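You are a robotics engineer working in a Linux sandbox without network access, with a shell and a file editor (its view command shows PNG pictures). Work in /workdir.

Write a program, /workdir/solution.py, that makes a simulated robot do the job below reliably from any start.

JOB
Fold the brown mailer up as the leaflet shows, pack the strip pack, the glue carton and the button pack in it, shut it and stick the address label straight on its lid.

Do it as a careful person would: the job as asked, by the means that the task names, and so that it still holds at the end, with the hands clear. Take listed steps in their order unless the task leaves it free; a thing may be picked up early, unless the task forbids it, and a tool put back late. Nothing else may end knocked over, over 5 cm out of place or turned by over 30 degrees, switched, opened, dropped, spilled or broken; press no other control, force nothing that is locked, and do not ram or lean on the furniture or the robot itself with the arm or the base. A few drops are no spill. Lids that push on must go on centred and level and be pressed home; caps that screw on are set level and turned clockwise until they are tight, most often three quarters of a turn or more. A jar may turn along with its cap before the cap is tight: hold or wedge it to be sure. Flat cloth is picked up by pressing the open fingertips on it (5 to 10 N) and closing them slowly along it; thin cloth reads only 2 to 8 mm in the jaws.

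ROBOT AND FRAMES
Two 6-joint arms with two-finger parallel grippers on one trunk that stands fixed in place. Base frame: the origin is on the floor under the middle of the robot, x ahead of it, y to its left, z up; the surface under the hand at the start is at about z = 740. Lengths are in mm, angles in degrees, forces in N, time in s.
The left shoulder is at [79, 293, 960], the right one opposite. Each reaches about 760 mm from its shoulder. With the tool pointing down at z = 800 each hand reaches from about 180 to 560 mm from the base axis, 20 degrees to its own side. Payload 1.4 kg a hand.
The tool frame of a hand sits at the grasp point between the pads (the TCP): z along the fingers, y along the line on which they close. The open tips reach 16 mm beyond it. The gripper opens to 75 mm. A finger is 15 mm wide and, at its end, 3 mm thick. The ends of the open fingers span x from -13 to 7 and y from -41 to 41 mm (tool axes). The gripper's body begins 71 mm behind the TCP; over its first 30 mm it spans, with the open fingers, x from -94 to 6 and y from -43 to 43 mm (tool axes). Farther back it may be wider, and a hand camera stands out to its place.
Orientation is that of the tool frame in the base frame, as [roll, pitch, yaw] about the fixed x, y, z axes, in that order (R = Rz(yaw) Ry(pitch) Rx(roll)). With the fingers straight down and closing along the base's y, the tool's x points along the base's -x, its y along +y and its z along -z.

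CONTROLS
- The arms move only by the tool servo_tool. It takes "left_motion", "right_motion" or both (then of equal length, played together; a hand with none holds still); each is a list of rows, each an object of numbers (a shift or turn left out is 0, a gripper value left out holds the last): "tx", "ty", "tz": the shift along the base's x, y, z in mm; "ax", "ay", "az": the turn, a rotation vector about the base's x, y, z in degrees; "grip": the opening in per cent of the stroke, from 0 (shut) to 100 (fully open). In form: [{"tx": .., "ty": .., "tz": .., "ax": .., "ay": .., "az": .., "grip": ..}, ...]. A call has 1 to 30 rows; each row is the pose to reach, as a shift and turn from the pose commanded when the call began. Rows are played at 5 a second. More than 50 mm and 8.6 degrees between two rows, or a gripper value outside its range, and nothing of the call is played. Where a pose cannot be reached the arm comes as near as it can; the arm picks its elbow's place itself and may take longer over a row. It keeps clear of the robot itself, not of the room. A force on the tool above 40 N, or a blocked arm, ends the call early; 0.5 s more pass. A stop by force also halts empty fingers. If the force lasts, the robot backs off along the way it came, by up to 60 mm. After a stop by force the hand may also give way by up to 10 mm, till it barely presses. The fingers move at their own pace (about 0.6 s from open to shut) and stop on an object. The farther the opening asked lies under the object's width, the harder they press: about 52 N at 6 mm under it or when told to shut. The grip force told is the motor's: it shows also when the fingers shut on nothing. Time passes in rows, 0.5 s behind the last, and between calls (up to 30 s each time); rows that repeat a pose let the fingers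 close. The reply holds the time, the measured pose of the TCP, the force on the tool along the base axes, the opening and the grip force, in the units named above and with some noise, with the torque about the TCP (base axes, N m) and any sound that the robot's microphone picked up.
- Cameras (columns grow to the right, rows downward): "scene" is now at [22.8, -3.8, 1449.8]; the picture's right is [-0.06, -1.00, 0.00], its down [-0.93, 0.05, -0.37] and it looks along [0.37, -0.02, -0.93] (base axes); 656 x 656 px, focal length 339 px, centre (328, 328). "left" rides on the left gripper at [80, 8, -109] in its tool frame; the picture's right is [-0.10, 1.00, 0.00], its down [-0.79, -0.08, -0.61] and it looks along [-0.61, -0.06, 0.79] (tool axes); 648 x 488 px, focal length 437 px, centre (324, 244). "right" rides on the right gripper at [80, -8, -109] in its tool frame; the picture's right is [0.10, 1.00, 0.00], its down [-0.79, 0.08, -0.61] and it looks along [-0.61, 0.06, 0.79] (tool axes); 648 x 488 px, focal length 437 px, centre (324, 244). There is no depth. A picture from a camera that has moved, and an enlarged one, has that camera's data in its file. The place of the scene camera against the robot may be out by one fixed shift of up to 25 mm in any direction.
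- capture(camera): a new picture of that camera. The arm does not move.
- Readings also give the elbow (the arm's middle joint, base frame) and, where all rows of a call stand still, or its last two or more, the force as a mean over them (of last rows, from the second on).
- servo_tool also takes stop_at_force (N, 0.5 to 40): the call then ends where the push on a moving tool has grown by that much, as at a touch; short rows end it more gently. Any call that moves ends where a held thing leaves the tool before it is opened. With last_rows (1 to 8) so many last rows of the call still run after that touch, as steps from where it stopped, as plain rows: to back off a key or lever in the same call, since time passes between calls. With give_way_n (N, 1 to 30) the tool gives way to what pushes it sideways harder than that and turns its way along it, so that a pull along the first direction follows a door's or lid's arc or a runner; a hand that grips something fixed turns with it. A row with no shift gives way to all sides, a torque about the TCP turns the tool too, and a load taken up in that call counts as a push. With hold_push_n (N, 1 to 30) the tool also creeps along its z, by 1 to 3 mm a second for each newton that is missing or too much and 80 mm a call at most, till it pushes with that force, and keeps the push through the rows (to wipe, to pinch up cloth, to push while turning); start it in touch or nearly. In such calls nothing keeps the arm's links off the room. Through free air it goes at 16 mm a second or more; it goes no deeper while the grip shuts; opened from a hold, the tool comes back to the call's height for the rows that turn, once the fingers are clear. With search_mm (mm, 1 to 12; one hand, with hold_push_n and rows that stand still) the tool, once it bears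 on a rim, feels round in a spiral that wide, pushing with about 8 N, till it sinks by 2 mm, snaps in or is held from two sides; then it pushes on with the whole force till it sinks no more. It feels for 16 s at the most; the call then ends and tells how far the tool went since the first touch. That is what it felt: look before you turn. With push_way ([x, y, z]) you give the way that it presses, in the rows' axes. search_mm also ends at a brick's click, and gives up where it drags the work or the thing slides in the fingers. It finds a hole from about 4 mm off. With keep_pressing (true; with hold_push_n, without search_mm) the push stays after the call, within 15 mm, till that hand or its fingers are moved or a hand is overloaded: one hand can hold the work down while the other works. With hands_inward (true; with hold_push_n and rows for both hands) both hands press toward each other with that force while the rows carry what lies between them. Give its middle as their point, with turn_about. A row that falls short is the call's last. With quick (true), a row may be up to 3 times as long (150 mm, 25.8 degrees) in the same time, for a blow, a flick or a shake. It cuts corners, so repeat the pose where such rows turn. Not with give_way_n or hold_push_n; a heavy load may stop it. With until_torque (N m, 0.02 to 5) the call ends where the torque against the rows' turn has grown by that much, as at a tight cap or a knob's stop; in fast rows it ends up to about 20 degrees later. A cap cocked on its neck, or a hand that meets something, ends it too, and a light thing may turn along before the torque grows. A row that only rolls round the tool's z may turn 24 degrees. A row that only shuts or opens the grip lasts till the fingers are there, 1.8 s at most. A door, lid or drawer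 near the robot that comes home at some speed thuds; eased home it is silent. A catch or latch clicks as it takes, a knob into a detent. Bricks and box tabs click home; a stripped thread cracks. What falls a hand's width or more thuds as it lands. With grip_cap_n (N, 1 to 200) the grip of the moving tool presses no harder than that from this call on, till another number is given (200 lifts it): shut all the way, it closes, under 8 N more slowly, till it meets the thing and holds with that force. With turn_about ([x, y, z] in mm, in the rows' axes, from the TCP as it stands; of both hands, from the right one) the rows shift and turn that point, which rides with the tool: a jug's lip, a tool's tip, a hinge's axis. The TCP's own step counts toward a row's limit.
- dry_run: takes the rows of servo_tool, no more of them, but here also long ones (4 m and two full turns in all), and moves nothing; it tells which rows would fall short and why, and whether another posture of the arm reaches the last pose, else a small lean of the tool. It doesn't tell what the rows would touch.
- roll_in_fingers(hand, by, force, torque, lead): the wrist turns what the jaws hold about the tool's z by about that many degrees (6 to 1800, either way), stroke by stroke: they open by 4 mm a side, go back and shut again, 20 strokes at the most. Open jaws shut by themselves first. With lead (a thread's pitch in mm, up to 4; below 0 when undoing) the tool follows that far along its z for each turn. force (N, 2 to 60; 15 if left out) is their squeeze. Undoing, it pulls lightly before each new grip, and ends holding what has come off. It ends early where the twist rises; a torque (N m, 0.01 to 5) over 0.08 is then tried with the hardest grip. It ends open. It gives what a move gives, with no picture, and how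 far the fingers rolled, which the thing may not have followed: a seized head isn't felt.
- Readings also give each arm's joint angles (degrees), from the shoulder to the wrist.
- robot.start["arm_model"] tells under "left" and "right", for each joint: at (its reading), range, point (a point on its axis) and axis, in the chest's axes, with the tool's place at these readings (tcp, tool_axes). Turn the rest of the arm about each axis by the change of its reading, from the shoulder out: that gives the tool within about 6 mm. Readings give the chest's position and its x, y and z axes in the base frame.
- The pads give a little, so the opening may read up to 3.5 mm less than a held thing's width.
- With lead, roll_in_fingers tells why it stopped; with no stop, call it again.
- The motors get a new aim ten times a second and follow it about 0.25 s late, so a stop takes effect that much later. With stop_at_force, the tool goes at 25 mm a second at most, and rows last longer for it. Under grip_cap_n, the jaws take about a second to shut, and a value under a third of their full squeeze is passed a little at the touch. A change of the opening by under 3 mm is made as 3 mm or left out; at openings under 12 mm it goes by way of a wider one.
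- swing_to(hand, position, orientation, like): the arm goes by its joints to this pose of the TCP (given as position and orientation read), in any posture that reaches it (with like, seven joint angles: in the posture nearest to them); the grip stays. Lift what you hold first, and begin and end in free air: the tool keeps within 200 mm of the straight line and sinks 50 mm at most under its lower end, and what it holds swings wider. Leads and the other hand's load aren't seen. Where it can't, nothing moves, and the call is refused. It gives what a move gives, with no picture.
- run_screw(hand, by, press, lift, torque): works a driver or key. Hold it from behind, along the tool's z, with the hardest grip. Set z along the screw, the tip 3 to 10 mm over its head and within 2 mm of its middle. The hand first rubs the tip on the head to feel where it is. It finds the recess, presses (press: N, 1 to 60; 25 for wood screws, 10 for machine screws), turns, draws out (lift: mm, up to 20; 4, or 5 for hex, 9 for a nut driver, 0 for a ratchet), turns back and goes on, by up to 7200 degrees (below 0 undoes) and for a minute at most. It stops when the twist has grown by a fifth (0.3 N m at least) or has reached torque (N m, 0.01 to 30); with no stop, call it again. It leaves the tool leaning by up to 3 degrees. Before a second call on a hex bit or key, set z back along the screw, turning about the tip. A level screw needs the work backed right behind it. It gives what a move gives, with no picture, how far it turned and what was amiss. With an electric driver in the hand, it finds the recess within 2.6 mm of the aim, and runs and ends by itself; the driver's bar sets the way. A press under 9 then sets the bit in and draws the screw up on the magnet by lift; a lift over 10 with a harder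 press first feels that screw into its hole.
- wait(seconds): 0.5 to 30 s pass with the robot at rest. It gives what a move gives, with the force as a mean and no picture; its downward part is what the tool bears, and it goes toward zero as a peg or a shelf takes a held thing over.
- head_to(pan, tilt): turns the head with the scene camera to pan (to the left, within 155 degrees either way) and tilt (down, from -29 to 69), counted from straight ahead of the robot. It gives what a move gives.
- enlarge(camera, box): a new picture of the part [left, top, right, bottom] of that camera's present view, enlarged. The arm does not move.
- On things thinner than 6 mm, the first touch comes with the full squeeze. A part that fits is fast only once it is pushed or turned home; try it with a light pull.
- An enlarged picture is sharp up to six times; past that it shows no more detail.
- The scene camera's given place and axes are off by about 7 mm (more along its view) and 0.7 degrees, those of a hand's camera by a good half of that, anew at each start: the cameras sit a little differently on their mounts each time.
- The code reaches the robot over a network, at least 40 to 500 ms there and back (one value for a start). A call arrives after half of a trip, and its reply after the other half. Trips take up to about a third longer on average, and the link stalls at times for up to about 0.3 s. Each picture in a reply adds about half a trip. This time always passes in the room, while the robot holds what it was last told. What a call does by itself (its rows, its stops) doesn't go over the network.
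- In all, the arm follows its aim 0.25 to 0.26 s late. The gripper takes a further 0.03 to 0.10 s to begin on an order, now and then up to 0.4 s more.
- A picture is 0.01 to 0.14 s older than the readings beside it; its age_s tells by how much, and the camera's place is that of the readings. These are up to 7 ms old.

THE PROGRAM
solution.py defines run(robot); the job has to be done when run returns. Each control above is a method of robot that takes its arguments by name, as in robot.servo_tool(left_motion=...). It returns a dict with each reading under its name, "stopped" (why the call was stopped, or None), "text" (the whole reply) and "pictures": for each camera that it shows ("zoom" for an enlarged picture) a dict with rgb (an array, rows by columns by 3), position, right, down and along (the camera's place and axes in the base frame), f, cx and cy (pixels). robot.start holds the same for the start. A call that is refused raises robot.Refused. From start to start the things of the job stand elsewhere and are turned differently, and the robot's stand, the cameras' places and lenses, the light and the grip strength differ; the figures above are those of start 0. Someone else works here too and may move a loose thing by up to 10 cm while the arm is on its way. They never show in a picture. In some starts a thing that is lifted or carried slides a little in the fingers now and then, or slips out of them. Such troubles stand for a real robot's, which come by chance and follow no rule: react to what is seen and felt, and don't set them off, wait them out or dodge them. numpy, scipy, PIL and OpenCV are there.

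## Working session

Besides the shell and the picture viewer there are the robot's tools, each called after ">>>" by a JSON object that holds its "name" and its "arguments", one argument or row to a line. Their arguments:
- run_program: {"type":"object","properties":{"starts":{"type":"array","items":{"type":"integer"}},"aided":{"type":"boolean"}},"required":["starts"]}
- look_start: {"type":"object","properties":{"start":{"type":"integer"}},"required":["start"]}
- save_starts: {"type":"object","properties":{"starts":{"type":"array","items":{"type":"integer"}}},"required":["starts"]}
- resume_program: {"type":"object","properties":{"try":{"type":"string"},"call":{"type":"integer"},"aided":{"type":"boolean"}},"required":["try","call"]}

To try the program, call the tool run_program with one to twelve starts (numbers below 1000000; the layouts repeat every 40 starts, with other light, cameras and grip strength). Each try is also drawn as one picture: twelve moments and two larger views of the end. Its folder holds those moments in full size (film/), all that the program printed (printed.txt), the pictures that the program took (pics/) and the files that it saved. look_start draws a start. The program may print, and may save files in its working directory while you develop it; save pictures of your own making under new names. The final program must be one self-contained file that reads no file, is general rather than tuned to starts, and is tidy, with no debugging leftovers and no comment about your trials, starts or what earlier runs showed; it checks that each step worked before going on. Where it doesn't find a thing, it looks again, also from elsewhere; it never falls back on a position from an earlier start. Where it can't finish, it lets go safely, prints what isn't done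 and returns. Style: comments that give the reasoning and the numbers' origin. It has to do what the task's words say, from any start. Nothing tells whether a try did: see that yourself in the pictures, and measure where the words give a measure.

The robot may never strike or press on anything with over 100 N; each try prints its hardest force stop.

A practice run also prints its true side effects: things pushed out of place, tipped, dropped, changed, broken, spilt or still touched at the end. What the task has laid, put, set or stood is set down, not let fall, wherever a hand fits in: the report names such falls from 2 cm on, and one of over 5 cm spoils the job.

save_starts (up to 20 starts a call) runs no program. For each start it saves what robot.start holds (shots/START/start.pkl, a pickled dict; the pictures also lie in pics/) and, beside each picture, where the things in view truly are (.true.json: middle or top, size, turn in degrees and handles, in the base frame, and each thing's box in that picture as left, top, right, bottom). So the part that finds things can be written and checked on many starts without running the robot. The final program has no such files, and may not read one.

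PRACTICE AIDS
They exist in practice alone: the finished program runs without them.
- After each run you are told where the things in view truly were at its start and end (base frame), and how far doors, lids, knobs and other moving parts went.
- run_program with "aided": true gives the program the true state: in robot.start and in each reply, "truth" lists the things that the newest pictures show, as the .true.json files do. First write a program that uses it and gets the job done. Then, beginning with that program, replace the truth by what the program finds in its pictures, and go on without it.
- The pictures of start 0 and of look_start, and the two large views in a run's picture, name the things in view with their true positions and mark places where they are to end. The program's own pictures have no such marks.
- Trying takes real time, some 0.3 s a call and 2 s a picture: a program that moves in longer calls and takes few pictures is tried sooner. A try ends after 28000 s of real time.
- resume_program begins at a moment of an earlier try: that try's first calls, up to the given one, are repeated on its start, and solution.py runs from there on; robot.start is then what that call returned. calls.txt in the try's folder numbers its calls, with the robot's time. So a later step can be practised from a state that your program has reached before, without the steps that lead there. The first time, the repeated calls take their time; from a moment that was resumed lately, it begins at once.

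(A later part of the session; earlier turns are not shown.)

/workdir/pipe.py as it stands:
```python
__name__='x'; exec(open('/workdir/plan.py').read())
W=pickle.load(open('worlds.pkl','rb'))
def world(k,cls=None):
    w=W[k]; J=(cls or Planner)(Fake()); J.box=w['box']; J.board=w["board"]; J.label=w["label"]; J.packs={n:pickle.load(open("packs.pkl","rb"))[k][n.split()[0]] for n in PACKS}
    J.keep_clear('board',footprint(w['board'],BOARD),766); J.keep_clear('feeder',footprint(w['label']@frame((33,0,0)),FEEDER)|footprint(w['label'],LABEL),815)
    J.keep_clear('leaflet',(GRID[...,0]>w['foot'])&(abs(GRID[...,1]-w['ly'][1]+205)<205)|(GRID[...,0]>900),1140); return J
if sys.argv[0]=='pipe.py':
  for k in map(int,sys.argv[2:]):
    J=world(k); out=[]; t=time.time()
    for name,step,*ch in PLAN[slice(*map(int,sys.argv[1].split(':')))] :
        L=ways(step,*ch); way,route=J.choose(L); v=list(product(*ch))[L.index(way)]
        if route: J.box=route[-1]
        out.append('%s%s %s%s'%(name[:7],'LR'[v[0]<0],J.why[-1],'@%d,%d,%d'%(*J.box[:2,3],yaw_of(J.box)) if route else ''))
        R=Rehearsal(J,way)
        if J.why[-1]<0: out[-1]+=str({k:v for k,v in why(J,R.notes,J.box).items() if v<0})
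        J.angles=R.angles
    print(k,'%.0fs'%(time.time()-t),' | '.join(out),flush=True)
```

```bash
cd /workdir; cat src/f_pack.py; cat src/d_track.py
```

```text
# ---------------------------------------------------------------- packing and labelling

PACK_HEIGHT = 16
# Length and width; the place in the box (u, v) and the way the hand's camera faces there.
PACKS = {'strip pack': (125, 36, (27, 13), 90), 'glue carton': (92, 30, (-15, 36), 90),
         'button pack': (56, 42, (-22, -48), 180)}
LID_TOP = 74
LABEL_PLACE = flat(1, -20, 0, LID_TOP)      # as the leaflet has it, beside the print on the lid


def pack_colour(name, rgb):
    """Where a picture, scaled so that the card is 1, 1, 1, has this pack's colour."""
    red, green, blue = np.moveaxis(rgb + 0.05, 2, 0)
    mask = {'strip pack': (blue > 1) & (blue > 1.22 * red) & (blue < 1.75 * red),
            'glue carton': (blue > 1.75 * red) & (blue > 0.55),
            'button pack': (green > 1.6 * blue) & (red > 0.7)}[name]
    return mask.astype('f')


def over(yaw, tilt, roll):
    """The hand with its fingertips at the origin and its camera toward yaw, tilted about the
    jaws' length and rolled about the line on which they close."""
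    return frame(axes=turn((0, 0, yaw)) @ turn((tilt, 0, 0)) @ turn((0, roll, 0))) @ tool((0, 0, 0), (0, 0, -1), (1, 0, 0))


def hovering(grasp):
    """From here the hand's camera sees all of what it is to take."""
    return grasp @ frame((22, 0, -95))


class Packer(Folder):

    stuck = LABEL_PLACE     # where on the mailer the label is

    def spot_pack(self, name, picture, near, reach):
        """Look for a pack in this picture, and note where it lies."""
        outline, z = rectangle(*PACKS[name][:2]), near[2, 3]
        mask = pack_colour(name, picture.rgb / self.cards[picture.camera])
        for _ in range(2):
            # Closing takes away the print on the pack. Some of its sides show too.
            colour = cv2.morphologyEx(picture.from_above(mask, z + PACK_HEIGHT * 0.85), cv2.MORPH_CLOSE, np.ones((3, 3)))
            score = (2 * colour - 1) * picture.from_above(picture.clear, z + PACK_HEIGHT)
            score[(self.obstacles['leaflet'][0] < 10) | (self.obstacles['feeder'][0] < 30)] = -1
            pose, fit = match(score, [outline], range(0, 180, 3), near, reach, 8)
            z = (BOARD_TOP if on_map(self.obstacles['board'][0], pose[:2, 3]) == 0 else
                 TABLE + CARD * np.all(np.abs(carry(inv(self.box), pose[:3, 3])[:2]) < (FLOOR_U, FLOOR_V)))
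        # At least half of the pack must show.
        inside = footprint(pose, outline)
        found = fit > 0.35 and np.mean(score[inside] > 0) > 0.5
        if found:
            self.packs[name] = raised(pose, z - TABLE)
        return found

    def search_pack(self, name):
        for move in (self.step_aside, self.park):
            move(*SIDES)
            if self.spot_pack(name, self.picture(), flat(480, 250, 0, BOARD_TOP), 460):
                return
        raise Failed(f'the {name} is nowhere to be seen')

    def packed(self, name):
        """Whether the pack lies on the box's floor, clear of where wings and tuck flap come down."""
        room = carry(self.box, [(u, v, z) for u, v in rectangle(190, 270) for z in (0, 80)])
        if not self.spot_pack(name, self.picture(around=room), raised(self.box, CARD), 110):
            return False
        u, v, _ = carry(inv(self.box) @ self.packs[name], at_height(rectangle(*PACKS[name][:2]), 0)).T
        return u.min() > -60 and u.max() < 72 and np.abs(v).max() < 93

    def grasp(self, name):
        """The best way for the left hand to take a pack: the pack's frame turned to the hand's
        camera, its length and width in that frame, and the hand's tilt and roll."""
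        arm, size = self.arms[LEFT], PACKS[name][:2]
        options = np.array(list(product(range(0, 360, 90 if size[0] < 60 else 180), range(-16, 17, 8), range(-15, 46, 5))))
        poses = np.array([self.packs[name] @ over(*option) for option in options])
        gap = size[0 if size[0] < 60 else 1] + 19
        spare = np.full(len(options), 25.0)
        for there in (raised(poses, 8), hovering(poses)):
            postures, miss = arm.solve(there)
            room = self.room(LEFT, postures, gap)
            centres, radii = arm.balls(postures, gap)
            others = [(slab_distance(pose, rectangle(*PACKS[other][:2]), PACK_HEIGHT, centres) - radii).min(1) + 15
                      for other, pose in self.packs.items() if other != name]
            spare = np.min([spare, arm.slack(postures, miss), room['plate'] - 18, room['leaflet'], room['feeder'],
                            room['mailer'] + 15, *others], 0)
        yaw, tilt, roll = options.T
        # An upright hand grips deepest; the jaws have little to spare across a pack's length.
        best = np.argmax(spare - np.abs(tilt) / 2 - np.abs(roll - 18) / 5 - 6 * (yaw % 180 > 0))
        self.expect(spare[best] > -10, f'the {name} is out of reach')
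        return (self.packs[name] @ flat(0, 0, yaw[best], 0), size[::-1 if yaw[best] % 180 else 1], tilt[best], roll[best])

    def pick(self, name):
        """Take a pack by its sides and lift it; the arm's load then has its corners."""
        for _ in range(4):
            lying, (length, width), tilt, roll = self.grasp(name)
            gap, believed = min(width + 30, 75), self.packs[name]
            self.travel(LEFT, hovering(lying @ over(0, tilt, roll)), gap)
            self.stay(LEFT, rows=2)
            if not self.spot_pack(name, self.picture(LEFT), believed, 120):
                self.search_pack(name)
            elif norm((self.packs[name] - believed)[:3, 3]) < 25 and abs(sin(yaw_of(inv(believed) @ self.packs[name]))) < 0.25:
                break
        else:
            raise Failed(f'the {name} does not lie where it was seen')
        found = inv(lying) @ self.packs[name]
        lying = lying @ flat(*found[:2, 3], (yaw_of(found) + 45) % 90 - 45, found[2, 3])
        # The lower fingertip rests on the ground, and the hand sinks as the jaws close.
        grip = lying @ over(0, tilt, roll)
        self.line(LEFT, raised(grip, 40), 16)
        self.line(LEFT, raised(grip, abs(sin(tilt)) * width / 2), 8, force=(0, 0, -2.5)); tell(self,'at pack',LEFT)
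        self.squeeze(LEFT, 40, 7); tell(self,'gripped %.1f'%self.gap(LEFT),LEFT)
        self.expect(abs(self.gap(LEFT) - width) < 7, f'the {name} is not between the fingers')
        corners = [(x, y, z) for x, y in rectangle(length, width) for z in (0, PACK_HEIGHT)]
        self.arms[LEFT].load = carry(inv(over(0, 0, roll)), corners)
        self.line(LEFT, raised(grip, 40), 8); tell(self,'lifted %.1f %.0fN'%(self.gap(LEFT),self.reading['left_grasp_force']),LEFT)
        self.line(LEFT, raised(grip, 100) if lying[2, 3] < BOARD_TOP else backed(raised(grip, 40), 50)); tell(self,'lifted %.1f %.0fN'%(self.gap(LEFT),self.reading['left_grasp_force']),LEFT)

    def set_down(self, side, pose, ground):
        """Lower the load at this pose until it or a fingertip touches the ground, and let go."""
        arm, width = self.arms[side], self.gap(side)
        lowest = carry(pose, [*arm.load, (2, width / 2, TIP), (2, -width / 2, TIP)])[:, 2].min()
        pose = raised(pose, ground - lowest)
        self.travel(side, raised(pose, 100), 0)
        self.line(side, raised(pose, 88), 12)
        self.settle(side); tell(self,'above %.1f'%self.gap(side),side)
        self.expect(self.gap(side) > 10, 'the pack has slipped out of the fingers')
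        self.line(side, raised(pose, 20), 12)
        self.line(side, pose, 5, force=(0, 0, -3)); tell(self,'down %.1f'%self.gap(side),side)
        self.expect(self.actual(side)[2, 3] < pose[2, 3] + 28, 'the pack has caught on something')
        self.stay(side, gap=self.gap(side) + 11, force=(0, 0, -2), rows=3)
        arm.load = NOTHING
        self.line(side, raised(pose, 95), 12); tell(self,'off',side)

    def put_in(self, name, tilt, roll):
        """The hand leans away from the upright lid."""
        *_, (u, v), yaw = PACKS[name]
        if not len(self.arms[LEFT].load):
            self.pick(name)
        self.set_down(LEFT, self.box @ frame((u, v, 0)) @ over(yaw, tilt, roll), self.box[2, 3] + CARD)

    def whiteness(self, picture):
        """1 on the label and -1 on the dark feeder, with the label's print taken out."""
        size = int(9 * picture.focal / norm(picture.pose[:3, 3] - self.label[:3, 3])) | 1
        blue = cv2.morphologyEx(picture.rgb[..., 2], cv2.MORPH_CLOSE, np.ones((size, size)))
        return np.clip(3 * blue / self.cards[picture.camera][2] - 3.3, -1, 1)

    def spot_label(self, picture, z, near=None, reach=np.inf):
        """The label's pose at this height as the picture shows it, or None."""
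        white = self.whiteness(picture)
        score = picture.from_above(white, z) * picture.from_above(picture.clear, z)
        start, fit = match(score, [LABEL], range(-90, 90, 4), near, reach, 8)
        if fit < 0.5:
            return None
        pose = start = raised(start, z - TABLE)
        points, normals = (at_height(part, 0) for part in along_edges(LABEL, 3))
        for reach in (8, 4):
            pixels, across, steep = picture.steps(white, carry(pose, points), normals @ pose[:3, :3].T, reach)

            def misses(change):
                off = picture.project(carry(start @ flat(*change, 0), points)) - pixels
                return np.r_[np.sum(off * across, 1)[steep > 0.3], change / 5]

            pose = start @ flat(*least_squares(misses, np.zeros(3), loss='cauchy').x, 0)
        return pose

    def take_label(self):
        """Pinch the end that hangs over the feeder's edge, and peel the label off upward."""
        def grip():
            return self.label @ tool((-37, 0, 0), lean(0, 45), OUTWARD)

        for _ in range(4):
            self.travel(RIGHT, raised(backed(grip(), 50), 45), 34)
            self.stay(RIGHT, rows=2)
            seen = self.spot_label(self.picture(RIGHT), FEEDER_TOP, self.label, 120)
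            if seen is None:
                self.step_aside(RIGHT)
                self.find_label(self.picture())
                continue
            moved = rows_needed(seen, self.label, 25, 15) > 1
            self.note_label(seen)
            if not moved:
                break
        else:
            raise Failed('the label was not found on its feeder')
        self.line(RIGHT, backed(grip(), 35), 10)
        self.settle(RIGHT); tell(self,'before',RIGHT)
        self.line(RIGHT, frame((self.pose(RIGHT) - self.actual(RIGHT))[:3, 3]) @ grip(), 6); tell(self,'at label',RIGHT)
        self.squeeze(RIGHT, 200); tell(self,'gripped %.2f'%self.gap(RIGHT),RIGHT)
        # It hangs on along the fingers.
        self.arms[RIGHT].load = at_height(rectangle(62, 20), TIP + 75)
        self.line(RIGHT, raised(grip(), 30), 4)
        self.line(RIGHT, raised(grip(), 110), 12); tell(self,'lifted',RIGHT)

    def lay_label(self):
        """The hanging end touches the lid first and sticks. The held end is lowered about it,
        and the opened fingers are drawn out from under it."""
        place = self.box @ LABEL_PLACE

        def at(a):
            radius = 81 + a / 11
            return place @ tool((43 - radius * cos(a), 0, radius * sin(a)), lean(0, 48), OUTWARD)

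        if not len(self.arms[RIGHT].load):
            self.take_label()
        self.travel(RIGHT, raised(at(55), 45), 0)
        self.line(RIGHT, raised(at(55), 25), 8)
        self.settle(RIGHT); tell(self,'above',RIGHT)
        self.line(RIGHT, at(55), 5); tell(self,'touch',RIGHT)
        self.follow(RIGHT, [at(a) for a in span(55, 7, 4)]); tell(self,'low',RIGHT)
        self.stay(RIGHT, gap=12, rows=3)
        self.arms[RIGHT].load = NOTHING
        self.line(RIGHT, frame(place[:3, :3] @ (-30, 0, 4)) @ at(7), 4); tell(self,'out',RIGHT)
        self.line(RIGHT, raised(self.pose(RIGHT), 40))

    def press_label(self, s, forward):
        """Both fingertips press it on, row by row from the end that stuck first."""
        def at(u, height=0):
            return self.box @ self.stuck @ tool((u, 0, height), lean(0, forward), TO_ROBOT)

        self.travel(s, at(42, 40), 36)
        for u in span(42, -42, 17):
            self.line(s, at(u, 12), 10)
            self.line(s, at(u), 6, force=(0, 0, -6)); tell(self,'pressed',s)
            self.line(s, at(u, 12), 10)
        self.line(s, at(-42, 60))


# ---------------------------------------------------------------- following the mailer's shape

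def edge_model():
    """Points along every panel's edges with their outward normals and their panel's number, and
    each panel's bounding lines (a x + b y + c < 0 inside)."""
    samples, bounds = [], []
    for k, (*_, outline) in enumerate(PANELS.values()):
        points, normals = along_edges(outline, 8)
        samples.append(np.c_[at_height(points, CARD / 2), at_height(normals, 0), np.full(len(points), k)])
        bounds.append(np.resize(np.c_[outward(outline), -np.sum(outward(outline) * outline, 1)], (10, 3)))
    samples = np.vstack(samples)
    return samples[:, :3], samples[:, 3:6], samples[:, 6].astype(int), np.array(bounds, 'f')


def hangs_on(name, other):
    return name is not None and (name == other or hangs_on(PANELS[name][0], other))


EDGE_POINTS, EDGE_NORMALS, OWNERS, BOUNDS = edge_model()
CREASES = ['tilt', *list(PANELS)[1:]]
CARRIED = np.array([[name == 'tilt' or hangs_on(panel, name) for name in CREASES] for panel in PANELS])[OWNERS]


def shapes(angles, name):
    """The mailer's shapes with one crease at all angles."""
    if name == 'back':
        # The blank rests either on its floor or on its lid.
        return [{**angles, name: a, 'tilt': tilt} for a in range(0, 125, 4) for tilt in {0, a * (a < 30)}]
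    if name[0] == 'top':
        # The two creases of the narrow top cannot be told apart.
        return [{**angles, name: a * 0.45, ('inner', name[1]): a * 0.55} for a in range(0, 190, 5)]
    return [{**angles, name: a} for a in range(-12, 125, 4)]


class Sighting:
    """Fits the mailer's pose and the angles of its creases to one picture of the scene camera."""

    def __init__(self, picture, card, obstacles, fixed):
        self.picture, self.eye, self.fixed = picture, picture.pose[:3, 3], fixed
        red, green, blue = np.moveaxis(picture.rgb / np.float32(card), 2, 0)
        # In light and in shade the card's blue is about as strong as its red, on this scale;
        # that of the table and of white paper is 1.5 to 1.7 times as strong.
        self.tint = np.clip((1.33 * red - blue) / (0.12 * red + 0.01), -1, 1)
        brown = picture.from_above(self.tint * (picture.clear > 0.99), TABLE)
        # The board is brown too, and so are the drawings on the leaflet.
        brown = np.where(obstacles['leaflet'][0] < 8, np.minimum(brown, 0.3), brown)
        self.brown = np.where(obstacles['board'][0] < 20, np.minimum(brown, 0), brown).astype('f')
        self.red, light = red.copy(), np.log(red + green + 0.15)
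        dx, dy = cv2.Sobel(light, -1, 1, 0), cv2.Sobel(light, -1, 0, 1)
        self.grain = cv2.GaussianBlur(np.dstack([dx * dx, 2 * dx * dy, dy * dy]), (0, 0), 1.0)

    def shadow(self, box, angles):
        """The cells of GRID that the mailer hides."""
        cells = np.zeros(GRID.shape[:2], 'f')
        for name, pose in panel_frames(box, angles).items():
            corners = self.picture.behind(carry(pose, at_height(PANELS[name][3], CARD / 2)))
            cv2.fillConvexPoly(cells, np.round(8 * (corners[:, :2] - GRID[0, 0]) / CELL)[:, ::-1].astype('i4'), 1, shift=3)
        return cells

    def edges(self, box, angles):
        """The edges that the camera should see: which of the model's points, where they are, the
        direction across them, the length that each stands for, whether they outline the whole, and
        how far their panel's visible face looks upward."""
        frames = np.array(list(panel_frames(box, angles).values()))
        spin = frames[OWNERS, :3, :3]
        points = np.einsum('pij,pj->pi', spin, EDGE_POINTS) + frames[OWNERS, :3, 3]
        normals, faces = np.einsum('pij,pj->pi', spin, EDGE_NORMALS), spin[:, :, 2]
        rays = points - self.eye
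        across = np.cross(rays, np.cross(normals, faces))
        length = norm(across, axis=1) / norm(rays, axis=1)
        across *= (np.sign(np.sum(across * normals, 1)) / norm(across, axis=1))[:, None]
        # Both edges of a panel that is seen edge-on fall on one line in the picture.
        length *= np.minimum(0.5 + 4 * np.abs(np.sum(faces * rays, 1)) / norm(rays, axis=1), 1)
        points += across * CARD / 2 * np.abs(np.sum(across * faces, 1))[:, None]
        # Where a ray that just misses the edge meets each panel, 1 being the edge's own distance.
        eyes = inv(frames)[:, :3] @ np.r_[self.eye, 1] - (0, 0, CARD / 2)
        local = ((points + across - self.eye) @ frames[:, :3, :3]).transpose(0, 2, 1).astype('f')
        far = np.float32(-eyes[:, 2:]) / local[:, 2]
        met = np.float32(eyes[..., None]) + far[:, None] * local
        met[:, 2] = 1
        far[((BOUNDS @ met).max(1) > 0.5) | (far < 0)] = np.inf
        behind = (far.min(0) - 1) * norm(rays, axis=1)
        # A crease that is nearly flat hardly shows.
        bent = np.abs(np.sum(faces * frames[far.argmin(0), :3, 2], 1)) < cos(30)
        seen = (behind > -5) & (bent | (behind > 8)) & (self.picture.read(self.picture.clear, self.picture.project(points)) > 0.99)
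        upward = -faces[:, 2] * np.sign(np.sum(faces * rays, 1))
        return seen, points[seen], across[seen], length[seen], np.isinf(behind[seen]), upward[seen]

    def strength(self, points, across, offsets):
        """How strongly the brightness changes across the edges, at these offsets from them."""
        pixels = self.picture.project(points[:, None] + np.array(offsets)[:, None] * across[:, None])
        way = self.picture.project(points + across) - self.picture.project(points)
        dx, dy = (way / norm(way, axis=1)[:, None]).T
        return np.sqrt(np.abs(np.einsum('pok,kp->po', self.picture.read(self.grain, pixels), [dx * dx, dx * dy, dy * dy])))

    def covers(self, box, angles):
        return np.vdot(self.shadow(box, angles), self.brown)

    def score(self, box, angles):
        """In cells of brown that are covered; an edge that shows counts like a strip 6 mm wide."""
        _, points, across, length, _, upward = self.edges(box, angles)
        shows = np.clip(self.strength(points, across, (-1.5, 0, 1.5)).max(1) / 0.25 - 1, -1, 1)
        # The light comes from above: a face that looks up is not dark, nor one that looks down bright.
        red = self.picture.read(self.red, self.picture.project(points - 5 * across))
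        shows -= (upward > 0.5) & (red < 0.5) | (upward < -0.2) & (red > 0.7)
        return self.covers(box, angles) + 3 * shows @ length

    def place(self, box, angles, reach):
        """The pose, within reach mm, at which the mailer's outline fits best."""
        best = (-np.inf, box)
        for yaw in span(-reach / 5, reach / 5, 4):
            turned = box @ flat(0, 0, yaw, 0)
            room = int(reach / CELL)
            fit = cv2.matchTemplate(np.pad(self.brown, room), self.shadow(turned, angles), cv2.TM_CCORR)
            if fit.max() > best[0]:
                # What stands high seems to move farther than it does.
                shift = 0.85 * CELL * (np.array(np.unravel_index(fit.argmax(), fit.shape)) - room)
                best = (fit.max(), frame((*shift, 0)) @ turned)
        return best[1]

    def refine(self, box, angles, loose, reaches):
        """Move the model's edges on to the nearest ones in the picture, sought within ever
        shorter reaches. Only the loose creases are expected to have changed much."""
        believed = now = np.array([angles.get(name, 0) for name in CREASES], float)
        trust = np.array([0.02 if name in loose else 5 if name in self.fixed else 0.4 for name in CREASES])
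        for reach in reaches:
            angles = dict(zip(CREASES, now))
            seen, points, across, length, outline, _ = self.edges(box, angles)
            offsets = np.linspace(-reach, reach, 41)
            pixels = self.picture.project(points[:, None] + offsets[:, None] * across[:, None])
            tint = self.picture.read(self.tint, pixels)
            # An outline has card on its inner side and none on the outer.
            parted = (2 * np.cumsum(tint, 1) - tint.sum(1, keepdims=True)) / 41
            worth = np.minimum(self.strength(points, across, offsets), 0.9)
            worth *= np.where(outline[:, None], np.clip(parted + 0.3, 0, 1), reach < 7) * (1 - 0.4 * np.abs(offsets) / reach)
            off, weight = offsets[worth.argmax(1)], length * np.clip(worth.max(1) / 0.3 - 0.5, 0, 1) * (0.4 + 0.6 * outline)
            frames = panel_frames(box, angles)
            slopes = [across[:, 0], across[:, 1], np.radians(np.cross(points - box[:3, 3], across)[:, 2])]
            for k, name in enumerate(CREASES):
                pose, sense = (box, -1) if name == 'tilt' else (frames[name], 1)
                _, point, axis, _ = PANELS['back' if name == 'tilt' else name]
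                lever = np.cross(points - carry(pose, (*point, CARD / 2)), across)
                slopes.append(np.radians(lever @ pose[:3, :2] @ axis) * sense * CARRIED[seen, k])
            slopes, change = np.array(slopes).T, np.zeros(len(slopes))
            prior = np.r_[0.1, 0.1, 0.3, trust * (1 + reach / 4)]
            for _ in range(4):
                weights = weight / (1 + ((off - slopes @ change) / (reach / 3)) ** 2)
                change = np.linalg.solve(slopes.T * weights @ slopes + np.diag(prior),
                                         slopes.T * weights @ off + prior * np.r_[0, 0, 0, believed - now])
            box, now = frame((*change[:2], 0)) @ box @ flat(0, 0, change[2], 0), now + change[3:]
            now[0] = np.clip(now[0], 0, 30)
        return box, dict(zip(CREASES, now))

    def misfit(self, box, angles):
        """The share of a band along the outline that is wrongly brown, or wrongly not."""
        cells = self.shadow(box, angles)
        depth = distance_transform_edt(cells) - distance_transform_edt(1 - cells)
        band = (np.abs(depth) > 1.5) & (np.abs(depth) < 5)
        return np.mean((self.brown * np.sign(depth))[band] < -0.4) + max(0, 0.5 - np.mean(self.brown[band] != 0))

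    def search(self, box, guesses, loose, doubtful, reach):
        """Start from the best of the guessed shapes, then try each loose crease at all angles.
        Doubtful creases are changed only where that clearly mends the outline."""
        def best(fits):
            return max(fits, key=lambda fit: self.score(*fit))

        fit = best(self.refine(self.place(box, angles, reach), angles, loose, (20, 12, 6, 4)) for angles in guesses)
        for _ in range(3):
            before = self.score(*fit)
            for name in loose:
                shape = best((fit[0], shape) for shape in shapes(fit[1], name))
                fit = best([fit, self.refine(*shape, loose, (6, 4))])
            for _ in doubtful[:2]:
                name, shape = max(((name, shape) for name in doubtful for shape in shapes(fit[1], name)[::2]),
                                  key=lambda pair: self.covers(fit[0], pair[1]))
                if self.covers(fit[0], shape) > self.covers(*fit) + 25:
                    fit = self.refine(fit[0], shape, [*loose, name], (12, 6, 4))
            if self.score(*fit) < before + 20:
                break
            fit = best([fit, self.refine(*fit, loose, (15, 8, 5))])
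        return self.refine(*fit, loose, (4, 3, 2))


class Watcher(Eyes):

    locked = ()     # the sides whose tabs have clicked home
    seen = {}       # the creases' angles at the last look

    def look(self, *creases):
        """Find the mailer's pose and shape anew; the named creases are those just worked on."""
        fixed = [name for name in CREASES[1:] if name[-1] in self.locked and name[0] != 'wing'
                 or name in ('front', 'back') and len(self.locked) == 2]
        free = [name for name in CREASES[1:] if name not in fixed and name[0] != 'inner']
        fixed += [name for name in free if abs(self.angles.get(name, 0)) < 3 and 'ear' not in name[0]]
        # Work on its ears pushes the front wall about, and its edge lies against card.
        loose = [name for name in free if name in creases or name == 'front' and self.angles.get(name, 0) > 50]
        guesses = [self.angles, self.seen][:1 + bool(creases)]
        guesses = [{**angles, 'tilt': tilt} for angles in guesses
                   for tilt in {0, angles.get('back', 0) * (3 < angles.get('back', 0) < 30)}]
        corners = np.vstack([carry(pose, at_height(PANELS[name][3], 0)) for angles in guesses
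                             for name, pose in panel_frames(self.box, angles).items()])
        fits = []
        for reach, doubtful in ((50, []), (130, free), (260, free)):
            picture = self.picture(around=corners + at_height(rectangle(2 * reach, 2 * reach), 0)[:, None])
            sighting = Sighting(picture, self.cards[None], self.obstacles, fixed)
            fit = sighting.search(self.box, guesses, loose, doubtful, reach)
            fits.append((sighting.misfit(*fit), *fit))
            if fits[-1][0] < 0.012 * len(fits):
                break
        misfit, box, angles = min(fits, key=lambda fit: fit[0])
        self.expect(misfit < 0.1, 'the mailer is not to be made out')
        self.box, self.angles, self.seen, self.misfit = box, angles, dict(angles), [fit[0] for fit in fits]
```

```bash
cd /workdir; ls runs/081_start36; python3 tl.py 081_start36 | tail -60; cat tl.py
```

```text
calls.txt
film
film.png
looks.pks
pics
printed.txt
solution.py
states.pkl
tell.txt
   1929 [448. -19.   5.] front=90 back=90 Lfe=90 Lbe=90 Lout=90 Ltop=86 Linn=93 Rfe=90 Rbe=90 Rwin=-4 Rout=90 Rtop=90 Rinn=90  
== 1929.1 Folding ('wing', 1) (1, (45, 15), 22) (36,)
   1980 [448. -20.   5.] Lwin=101  
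   shift (-1, (35, -15)) 55
   2010 [476.   7.  -2.]   
== 2009.6 Folding ('wing', -1) (-1, (45, 15), 22) (-95, 41)
   2062 [476.   7.  -2.] Rwin=101  
== 2061.8 Folding tuck (-1, (55, 42), 55) (24,)
   2115 [477.   7.  -2.] tuck=46  
   shift (1, (55, 42)) 35
   2155 [411.   5.  -2.]   
== 2154.9 Folding lid (1, 45, 12) (-11, 46)
   2191 [439.  -0. -11.] lid=95 tuck=85  
FAILED ValueError('matmul: Input operand 1 has a mismatch in its core dimension 0, with gufunc signature (n?,k),(k,m?)->(n?,m?) (size 3 is different f
import sys,glob
# tl.py RUN_startS [t0 t1]: summary lines, or all lines between two times
import re
L=open(glob.glob('/workdir/runs/%s/tell.txt'%sys.argv[1])[0]).read().split('\n')
if len(sys.argv)==2: print('\n'.join(l[:150] for l in L if not re.match(r'\d|   spots|   leg|  !!',l)))
else:
    t=0
    for l in L:
        m=re.match(r'[ =!]*(\d+)',l); t=int(m[1]) if m else t
        if int(sys.argv[2])<=t<=int(sys.argv[3]): print(l[:140])
```

```bash
cd /workdir; cat src/d_see.py
```

```text
# ---------------------------------------------------------------- pictures

def along_edges(outline, step):
    """Points along a convex outline and the outward normals there."""
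    points, normals = [], []
    for a, b, normal in zip(outline, np.roll(outline, -1, 0), outward(outline)):
        count = int(norm(b - a) / step)
        points += [a + (b - a) * (k + 0.5) / count for k in range(count)]
        normals += [normal] * count
    return np.array(points), np.array(normals)


def cut_edges(name):
    """Points and normals along those edges of a panel that are no creases."""
    points, normals = along_edges(PANELS[name][3], 4)
    beyond = at_height(points + 2 * normals, 0)
    cut = np.all([slab_distance(np.eye(4), other, 0, beyond) > 0 for *_, other in PANELS.values()], 0)
    u, v = np.abs(points.T)
    cut &= (v > 13) | (name != 'front')                 # the thumb notch
    cut &= (v < 257) | (np.abs(u - 35.5) > 15)          # the tabs
    return at_height(points[cut], CARD), at_height(normals[cut], 0)


EDGES = {name: cut_edges(name) for name in PANELS}
RIM, RIM_NORMALS = (np.vstack(part) for part in zip(*EDGES.values()))


class Picture:
    """What a camera saw, where that camera was, and which pixels the arms leave clear."""

    def __init__(self, shot, side=None):
        self.camera = side
        self.rgb = cv2.GaussianBlur(shot['rgb'].astype('f'), (0, 0), 0.7)
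        self.brown = self.rgb @ np.float32([1.15, 0, -1])
        self.clear = np.ones_like(self.brown)
        self.focal, self.centre = shot['f'], np.array([shot['cx'], shot['cy']])
        axes = np.array([shot['right'], shot['down'], shot['along']]).T
        self.given = self.pose = frame(shot['position'], turn(turn_vector(axes)))

    def project(self, points, pose=None):
        local = carry(inv(self.pose if pose is None else pose), points)
        return local[..., :2] / np.maximum(local[..., 2:], 1) * self.focal + self.centre

    def hide(self, centres, radii):
        depths = carry(inv(self.pose), centres)[:, 2]
        for pixel, depth, radius in zip(self.project(centres), depths, radii):
            if depth > 1.5 * radius:
                # A ball looks larger toward the rim of a wide picture.
                slant = np.hypot(1, norm(pixel - self.centre) / self.focal)
                cv2.circle(self.clear, pixel.astype(int).tolist(),
                           int(min(slant, 2) * radius * self.focal / depth), 0, -1)

    @staticmethod
    def read(image, pixels):
        """The image between its pixels; 0 outside it."""
        places = np.clip(np.atleast_3d(pixels.T).T - 0.5, -9, 9999).astype('f')
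        values = cv2.remap(image, places, None, cv2.INTER_LINEAR)
        return values.reshape(*pixels.shape[:-1], *image.shape[2:])

    def from_above(self, image, z):
        """The image as a map over GRID, right for what lies at this height."""
        return self.read(image, self.project(at_height(GRID, z)))

    def behind(self, points):
        """The places on the table that these points hide."""
        rays = points - self.pose[:3, 3]
        return points + rays * (TABLE - points[..., 2:]) / rays[..., 2:]

    def steps(self, image, points, normals, reach):
        """Where the image falls most steeply across each edge point, within reach pixels:
        those pixels, the directions across the edge, and the steepness."""
        pixels = self.project(points)
        across = self.project(points + np.cross(normals, (0, 0, 1))) - pixels
        across = across[:, ::-1] * [1, -1] / (norm(across, axis=1)[:, None] + 1e-9)
        across *= np.sign(np.sum(across * (self.project(points + normals) - pixels), 1))[:, None]
        offsets = np.arange(-reach - 1, reach + 1.1, 0.5)
        lines = pixels[:, None] + offsets[:, None] * across[:, None]
        values, clear = self.read(image, lines), self.read(self.clear, lines) > 0.99
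        fall = (values[:, :-2] - values[:, 2:]) * (clear[:, :-2] & clear[:, 2:])
        before, here, after = fall[:, :-2], fall[:, 1:-1], fall[:, 2:]
        # Of two clear steps the nearer one is taken.
        worth = np.minimum(here, 0.6 * np.percentile(here.max(1), 90)) * (1 - 0.3 * np.abs(offsets[2:-2]) / reach)
        pick = np.arange(len(points)), np.argmax(worth * (here >= np.maximum(before, after)), 1)
        fine = (after - before)[pick] / np.maximum(2 * (2 * here - before - after)[pick], 1e-3)
        return (pixels + (offsets[2:-2][pick[1]] + np.clip(fine, -1, 1) / 2)[:, None] * across, across,
                here[pick] * clear[:, len(offsets) // 2])


def match(score, outlines, yaws, near=None, reach=np.inf, ring=16):
    """The pose on the table at which the outlines cover most of a map's score and have least of
    it round them, and the mean score by which they do."""
    half = int((max(norm(outline, axis=1).max() for outline in outlines) + ring) / CELL) + 2
    allowed = near is None or norm(GRID - near[:2, 3], axis=2) < reach
    best = (-np.inf, None)
    for yaw in yaws:
        stamp = np.zeros((2 * half + 1,) * 2, 'f')
        for outline in outlines:
            corners = outline @ turn((0, 0, yaw))[:2, :2].T / CELL + half
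            cv2.fillConvexPoly(stamp, np.round(8 * corners[:, ::-1]).astype('i4'), 1, shift=3)
        stamp = 2 * stamp - cv2.dilate(stamp, np.ones((2 * int(ring / CELL) + 1,) * 2))
        fit = cv2.filter2D(score.astype('f'), -1, stamp, borderType=cv2.BORDER_CONSTANT)
        fit = np.where(allowed, fit / np.abs(stamp).sum(), -1)
        if fit.max() > best[0]:
            best = (fit.max(), flat(*GRID[np.unravel_index(fit.argmax(), fit.shape)], yaw))
    return best[::-1]


def find_blank(picture, near=None):
    """The flat blank's pose to some millimetres, as this picture has it."""
    brown, clear = (picture.from_above(image, TABLE + CARD) for image in (picture.brown, picture.clear))
    card = np.percentile(picture.brown, 98)
    score = np.clip(4 * brown / card - 2, -1, 1) * clear
    outlines = [outline for *_, outline in PANELS.values()]
    if near is None:
        near = match(score, outlines, range(0, 360, 6))[0]
    return match(score, outlines, yaw_of(near) + np.arange(-10, 11, 2), near, 80)[0]


def align(picture, box):
    """Move the picture's camera until the flat blank's edges lie where it shows them. Returns the
    weights of that pose's six errors, or None if the edges do not fit."""
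    start = picture.pose = box @ inv(find_blank(picture, box)) @ picture.pose
    points, normals, change = carry(box, RIM), RIM_NORMALS @ box[:3, :3].T, np.zeros(6)
    for reach in (30, 20, 12, 6, 4, 3):
        pixels, across, steep = picture.steps(picture.brown, points, normals, reach)
        seen = steep > 0.25 * np.percentile(steep, 95)
        if seen.sum() < 60:
            return None

        def misses(change):
            off = picture.project(points[seen], nudged(start, change)) - pixels[seen]
            return np.r_[np.sum(off * across[seen], 1), change * np.repeat([0.01, 0.03], 3) * reach]

        fit = least_squares(misses, change, loss='cauchy', f_scale=reach / 5)
        change, picture.pose = fit.x, nudged(start, fit.x)
    if np.sum(np.abs(fit.fun) < 1) < 0.7 * picture.read(picture.clear, picture.project(points)).sum():
        return None
    # However sharp the picture, the arm's model holds only to 0.5 mm and 0.1 degrees.
    spread = inv(fit.jac.T @ fit.jac) + np.diag(np.repeat([0.3, 0.01], 3))
    return np.linalg.cholesky(inv(spread)).T


def footprint(pose, outline):
    return slab_distance(pose, outline, 0, at_height(GRID, pose[2, 3])) < CELL / 2


# ---------------------------------------------------------------- looking round, calibration

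BOARD, BOARD_TOP = rectangle(150, 230), TABLE + 9
LABEL, FEEDER, FEEDER_TOP = rectangle(100, 62), rectangle(120, 118), TABLE + 75
# Expected sizes of an arm's errors: joint offsets, sag, the foot's and the camera's shift and turn.
ERROR_SIZES = np.array([[3] * 6, [0.5] * 6, [12, 12, 12, 1, 1, 1], [3, 3, 3, 0.5, 0.5, 0.5]])


class Eyes(Rig):

    def picture(self, side=None, around=None):
        """A hand camera's picture, or the scene camera's, enlarged round the given points."""
        if side:
            arm = self.arms[side]
            picture = Picture(self.robot.capture(camera=arm.name)['pictures'][arm.name], side)
            picture.pose = arm.camera(arm.joints(self.reading), picture.given)
        elif around is None:
            picture = self.overview = Picture(self.robot.capture(camera='scene')['pictures']['scene'])
            picture.pose = picture.given @ self.scene_error
        else:
            pixels, size = self.overview.project(np.reshape(around, (-1, 3))), self.overview.brown.shape[::-1]
            low, high = np.clip([pixels.min(0), pixels.max(0)], 0, size).astype(int).tolist()
            picture = Picture(self.robot.enlarge(camera='scene', box=low + high)['pictures']['zoom'])
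            picture.pose = picture.given @ self.scene_error
        plate = [(x, y, 862) for x, y in ((165, 420), (165, -420), (60, -420), (60, 420))]
        if not side:
            cv2.fillConvexPoly(picture.clear, picture.project(plate).astype('i4'), 0)
        for s, arm in self.arms.items():
            (centres,), radii = arm.balls(arm.joints(self.reading), self.reading[arm.name + '_finger_gap'])
            near = (radii < 15) | (s != side)
            picture.hide(centres[near], radii[near] * 1.15 + 3)
        return picture

    def step_aside(self, *sides):
        """Out of the scene camera's view of board and feeder."""
        for side in sides:
            self.travel(side, mirrored(side, tool((250, 580, TABLE + 200), (0, 0, -1), (-1, 0, 0))), 60)

    def survey(self):
        """Find the flat blank, and map what the hands and the mailer must keep clear of."""
        self.step_aside(LEFT, RIGHT)
        for tilt in (62, 54, 68):
            self.robot.head_to(pan=0, tilt=tilt)
            self.box = find_blank(self.picture())
            picture = self.picture(around=carry(self.box, RIM * 1.12))
            self.box = find_blank(picture, self.box)
            weights = align(picture, self.box)
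            if weights is not None and self.map_obstacles():
                return inv(self.box) @ picture.pose, weights, picture.given
        raise Failed('the mailer, the board or the label was not found')

    def map_obstacles(self):
        picture = self.overview
        clear = picture.from_above(picture.clear, TABLE) > 0.99
        colour = picture.from_above(picture.rgb, TABLE)
        mailer = np.any([footprint(self.box, outline) for *_, outline in PANELS.values()], 0)
        # The card serves as the measure of brightness and colour cast.
        card = self.cards[None] = np.median(colour[mailer & clear], 0)
        beside = clear & (distance_transform_edt(~mailer) > 2)
        # What stands upright is drawn out away from the camera, so the leaflet and the wall are
        # the pale patches that reach the map's far end, and their near rim is their foot.
        patches = label_patches(beside & (colour[..., 2] > 0.9 * card[2]))[0]
        self.keep_clear('leaflet', binary_fill_holes(np.isin(patches, patches[-1]) & (patches > 0)), TABLE + 400)
        beside &= self.obstacles['leaflet'][0] > 8
        light = np.clip(6 * (picture.rgb / card).mean(2) - 2.7, -1, 1)
        self.board, board_fit = match(np.where(beside, picture.from_above(light, BOARD_TOP), -1),
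                                      [BOARD], range(0, 180, 4))
        self.keep_clear('board', footprint(self.board, BOARD), BOARD_TOP + 17)
        return board_fit > 0.65 and self.find_label(picture)

    def find_label(self, picture):
        """Look for the label on its feeder, anywhere but on the mailer, the board or the leaflet."""
        white = cv2.morphologyEx(picture.rgb[..., 2] / self.cards[None][2], cv2.MORPH_CLOSE, np.ones((5, 5)))
        white = picture.from_above(np.clip(3 * white - 3, -1, 1), FEEDER_TOP)
        beside = ((picture.from_above(picture.clear, TABLE) > 0.99) & (self.obstacles['leaflet'][0] > 8)
                  & (self.obstacles['board'][0] > 20) & ~footprint(self.box, rectangle(2 * FLOOR_U, 2 * FLOOR_V)))
        beside = on_map(beside, picture.behind(at_height(GRID, FEEDER_TOP)))
        label, fit = match(np.where(beside, white, -1), [LABEL], range(-90, 90, 4))
        if fit > 0.65:
            self.note_label(raised(label, FEEDER_TOP - TABLE))
        return fit > 0.65

    def note_label(self, pose):
        """It hangs over the feeder's near edge."""
        self.label = pose
        self.keep_clear('feeder', footprint(pose @ frame((33, 0, 0)), FEEDER) | footprint(pose, LABEL), FEEDER_TOP)

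    def viewpoints(self, side, count):
        """Postures, as unlike each other as can be, from which the hand's camera sees the blank."""
        arm, dice = self.arms[side], np.random.default_rng(0)
        picture = Picture(self.robot.start['pictures'][arm.name])
        mount = inv(arm.nominal(arm.joints(self.robot.start))[0][0]) @ picture.given
        rim, poses = carry(self.box, RIM), []
        while len(poses) < 600:
            sideways, forward, bearing, distance = dice.uniform((-10, -5, 0, 260), (55, 45, 360, 360))
            pose = mirrored(side, tool((0, 0, 0), lean(sideways, forward), (cos(bearing), sin(bearing), 0)))
            camera = pose @ mount
            # The fingers fill the lower half of the picture.
            pose = frame(rim[dice.integers(len(rim))] - carry(camera, (0, -distance / 4, distance))) @ pose
            inside = np.abs(picture.project(rim, pose @ mount) / picture.centre - (1, 0.5)) < (0.85, 0.4)
            if camera[2, 2] < -0.75 and inside.all(1).sum() > 120:
                poses.append(pose)
        postures, miss = arm.solve(poses)
        good = (miss < 1) & (np.min(list(self.room(side, postures, 75).values()), 0) > 50)
        postures = postures[good & np.all((postures > arm.limits[0] + 8) & (postures < arm.limits[1] - 8), 1)]
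        chosen = [np.argmin(norm(postures - postures.mean(0), axis=1))]
        while len(chosen) < count:
            apart = norm((postures[:, None] - postures[chosen]) / postures.std(0), axis=2)
            chosen.append(np.argmax(apart.min(1)))
        return postures[chosen]

    def calibrate(self, scene):
        """The hands stand up to 30 mm and 6 degrees from where they are read. Each camera's pose
        over the flat blank is measured in many postures, and the arms' errors are fitted to it."""
        box, views = self.box, {LEFT: [], RIGHT: []}
        for side, arm in self.arms.items():
            postures, colours = list(self.viewpoints(side, 10)), []
            while postures:
                q = postures.pop(np.argmin(norm(postures - arm.aim, axis=1)))
                self.travel(side, arm.true(q)[0][0], 75)
                self.stay(side, rows=1)
                picture = self.picture(side)
                weights = align(picture, box)
                if weights is not None:
                    card = picture.project(carry(box, RIM - 15 * RIM_NORMALS))
                    colours += list(picture.read(picture.rgb, card)[picture.read(picture.clear, card) > 0.99])
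                    views[side].append((inv(box) @ picture.pose, weights, picture.given, arm.joints(self.reading)))
            if len(views[side]) < 6:
                raise Failed(f'the {arm.name} camera did not find the flat mailer')
            self.cards[side] = np.median(colours, 0)
            self.step_aside(side)
        return self.fit_errors(box, scene, views)

    def fit_errors(self, box, scene, views):
        def off(place, camera, view):
            error = inv(place @ view[0]) @ camera
            return view[1] @ np.r_[error[:3, 3], turn_vector(error[:3, :3])]

        def misses(x):
            place = box @ flat(*x[:3], 0)
            wrong = inv(scene[2]) @ place @ scene[0]
            parts = [wrong[:3, 3] / 16, turn_vector(wrong[:3, :3]) / 0.7, x[3:]]
            for (side, arm), error in zip(self.arms.items(), x[3:].reshape(2, 4, 6) * ERROR_SIZES):
                *_, given, q = zip(*views[side])
                cameras = arm.camera(np.array(q), np.array(given), error)
                parts += [off(place, camera, view) for camera, view in zip(cameras, views[side])]
            return np.concatenate(parts)

        fit = least_squares(misses, np.zeros(51), loss='soft_l1', f_scale=2, ftol=1e-3)
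        fit = least_squares(misses, fit.x, loss='cauchy', f_scale=3, ftol=1e-4)
        for arm, error in zip(self.arms.values(), fit.x[3:].reshape(2, 4, 6) * ERROR_SIZES):
            arm.error = error
        self.box = box @ flat(*fit.x[:3], 0)
        self.scene_error = inv(scene[2]) @ self.box @ scene[0]
        return fit.fun[54:]
```

```bash
cd /workdir; python3 tl.py 081_start36 2150 2300; cat runs/081_start36/printed.txt | tail -30
```

```text
   2155 [411.   5.  -2.]   
   leg [407.    7.1  -2. ] [411.3   5.5  -2.4]
== 2154.9 Folding lid (1, 45, 12) (-11, 46)
2166 touch [-0.4  0.8 -1.7] box[410.8  11.4  -2.2   0. ] tuck=47
2168 lid 8 68 gap 75 [-0.4  0.6 -2.4] tuck=71 lid=12
2169 lid 17 88 gap 71 [-3.8  0.2 -1.8] tuck=87 lid=23
2171 lid 27 102 gap 59 [-1.6  1.8 -3.1] box[428.1   6.7  -8.3   0. ] tuck=76 lid=42
2172 lid 38 116 gap 48 [-3.6  5.  -6.7] box[437.3   4.3  -9.9   0. ] tuck=66 lid=58
2174 lid 52 116 gap 48 [-4.   6.3 -7.5] box[439.7   3.6 -10.1   0. ] tuck=58 lid=70
2176 lid 67 116 gap 48 [-4.5  6.6 -7.4] box[441.7   2.1 -10.3   0. ] tuck=54 lid=80
2177 opened [ 9.9 -0.3 -1.5] box[444.3   0.   -9.5   0. ] tuck=46 lid=77
2180 down [ 9.4  0.7 16.4] box[440.9   1.   -8.6   0. ] lid=82
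2181 pressed [ 9.7  0.7 15.1] Lwin=103
2183 pressed [ 9.3  1.1 13.5] lid=84 Lwin=105
2186 off [ 3.9  0.1 -0.9] box[439.4   0.9  -7.8   0. ] lid=69 Lwin=100
   2191 [439.  -0. -11.] lid=95 tuck=85  
FAILED ValueError('matmul: Input operand 1 has a mismatch in its core dimension 0, with gufunc signature (n?,k),(k,m?)->(n?,m?) (size 3 is d
FAILED ValueError('matmul: Input operand 1 has a mismatch in its core dimension 0, with gufunc signature (n?,k),(k,m?)->(n?,m?) (size 3 is different from 0)') [2192, 2076, 2024, 1922, 1974, 47]
cpu 41
```

View /workdir/runs/081_start36/film.png

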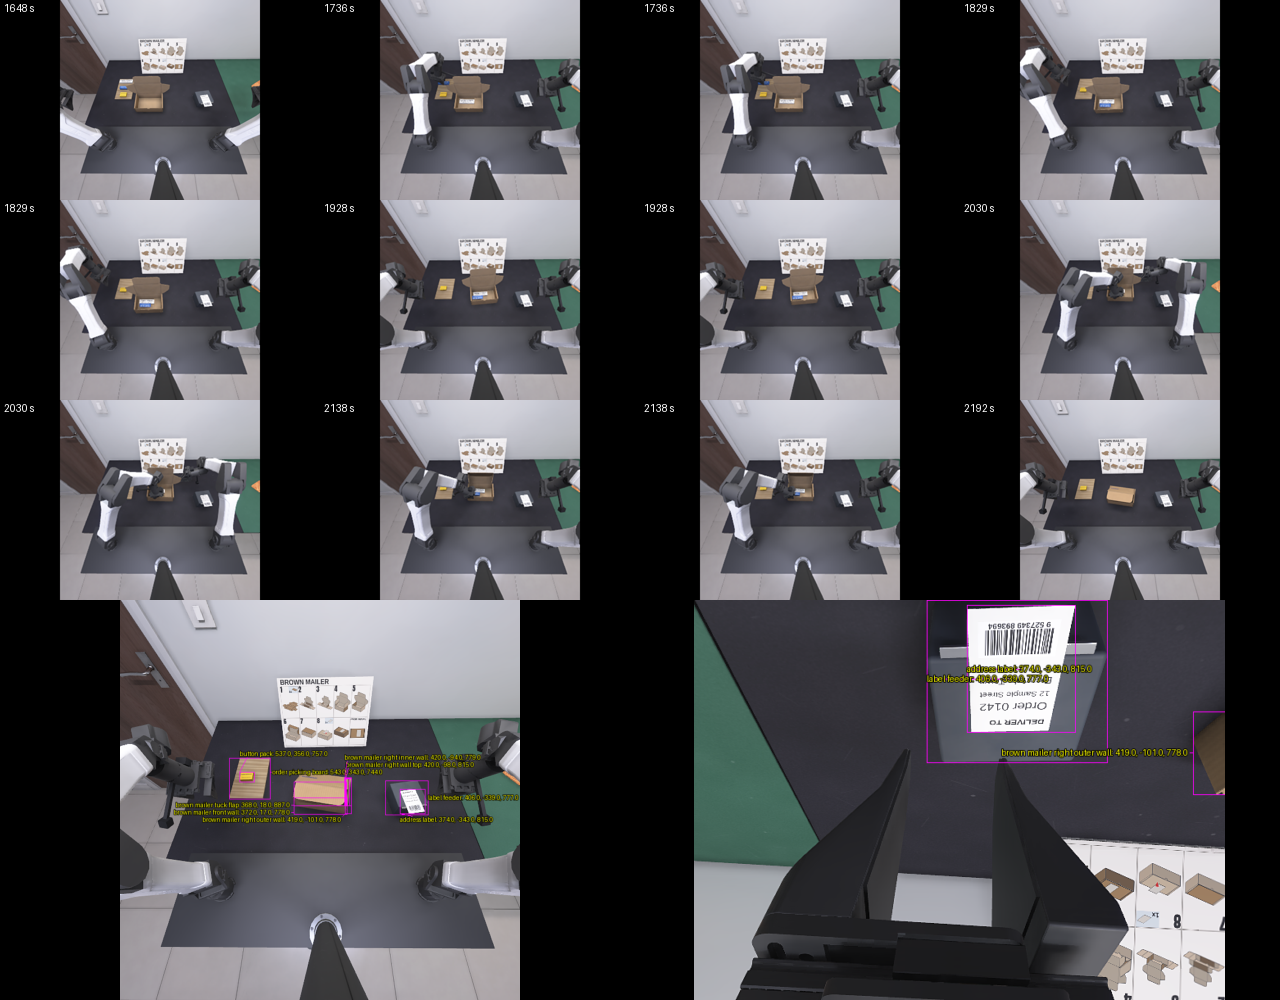

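```bash
cd /workdir; python3 tl.py 080_start36 | tail -32; grep -n "" runs/081_start36/calls.txt | awk -F'[ :]+' '{print}' | sed -n '1,3p' | cut -c1-200; grep -E " 215[0-9]\.| 214[0-9]\.| 192[0-9]\." runs/081_start36/calls.txt | cut -c1-120; cat tb.py; cat t21.py | head -30
```

```text
   2077 [482.9  31.7  -3.1] lid=4 tuck=29 
   shift (1, (35, -15)) 30
   2104 [510.3 -68.7  -1.8]  
   shift (1, (35, -15)) 34
   2128 [496.6 -82.2   1.7] Lwin=83 
== 2127.7 Folding tuck (1,) (0, 30)
   2156 [496.8 -92.    5.3] tuck=38 
   shift (1, (35, -15)) 29
   2183 [ 508.6 -101.3    5.9]  
   shift (1, (35, -15)) 32
   2207 [ 513.5 -101.     8.1]  
   shift (1, (35, -15)) 37
   2231 [ 508.5 -103.     8.1]  
   shift (1, (35, -15)) 37
   2256 [ 511.5 -102.     8.1]  
   shift (1, (35, -15)) 37
   2280 [ 508.5 -102.     9.1]  
   shift (1, (35, -15)) 38
   2305 [ 510.1 -101.8    7.7]  
   shift (1, (35, -15)) 38
   2329 [ 509.4 -102.1    8.7]  
   shift (1, (35, -15)) 39
   2353 [ 510.6 -101.8    7.5]  
== 2352.7 Folding lid (-1,) (-4, 21)
Folding lid: the right arm cannot reach its work
    2352.7  [[0, 1, 1, -1, 1, 1], [0, -1, 1, 0, 1, 0], [-1, 1, 4], [0, 0, -1]] []
   2356 [ 510.6 -101.8    7.5] lid=3 
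   shift (1, (35, -15)) 37
   2383 [ 482.2 -108.6   10.8]  
== 2383.4 Folding lid (-1,) (-22, 23)
   2425 [ 486.4 -112.1   12. ] Lwin=89 lid=65 tuck=50 
FAILED Failed('Folding lid did not work') [1962, 1839, 1808, 1805, 410]
1:1 1.8 s servo_tool
2:2 6.7 s servo_tool
3:3 8.0 s head_to
720 1920.4 s servo_tool
721 1921.4 s servo_tool
722 1922.8 s servo_tool
723 1924.4 s servo_tool
724 1927.8 s servo_tool
725 1928.8 s servo_tool
726 1929.1 s enlarge
727 1929.6 s enlarge
810 2141.5 s servo_tool
811 2142.4 s servo_tool
812 2144.2 s servo_tool
813 2145.8 s servo_tool
814 2152.7 s servo_tool
815 2153.9 s servo_tool
816 2154.9 s servo_tool
817 2155.2 s enlarge
exec(open('/workdir/pipe.py').read())
def tab(step,angles,*choices,**k):
    J=Planner(Fake()); J.angles=angles
    for v in product(*choices):
        print(v); table(J,Rehearsal(J,lambda r:step(r,*v)).notes,**dict(dict(xs=range(320,481,40)),**k))
__name__='x'; import sys; exec(open('/workdir/tb.py').read())
K=dict(xs=range(340,501,40))
Planner.locked=(1,-1)
tab(Folder.shut,A(**BOX,wings=(1,-1),tuck=46),[1],[25],[12,25,35],**K)
J=Planner(Fake()); J.angles=A(**BOX,wings=(1,-1),tuck=46); N=Rehearsal(J,lambda r:r.shut(1,25,25)).notes
for P in (flat(420,50,0),flat(400,0,10)):
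  for n in N: pr=n[1][1]; _sys.stdout.write('%s %d %s %s\n'%(pr[0][:3,3],pr[1],J.arms[1].solve([P@pr[0]])[0][0],why(J,[n],P)))
```

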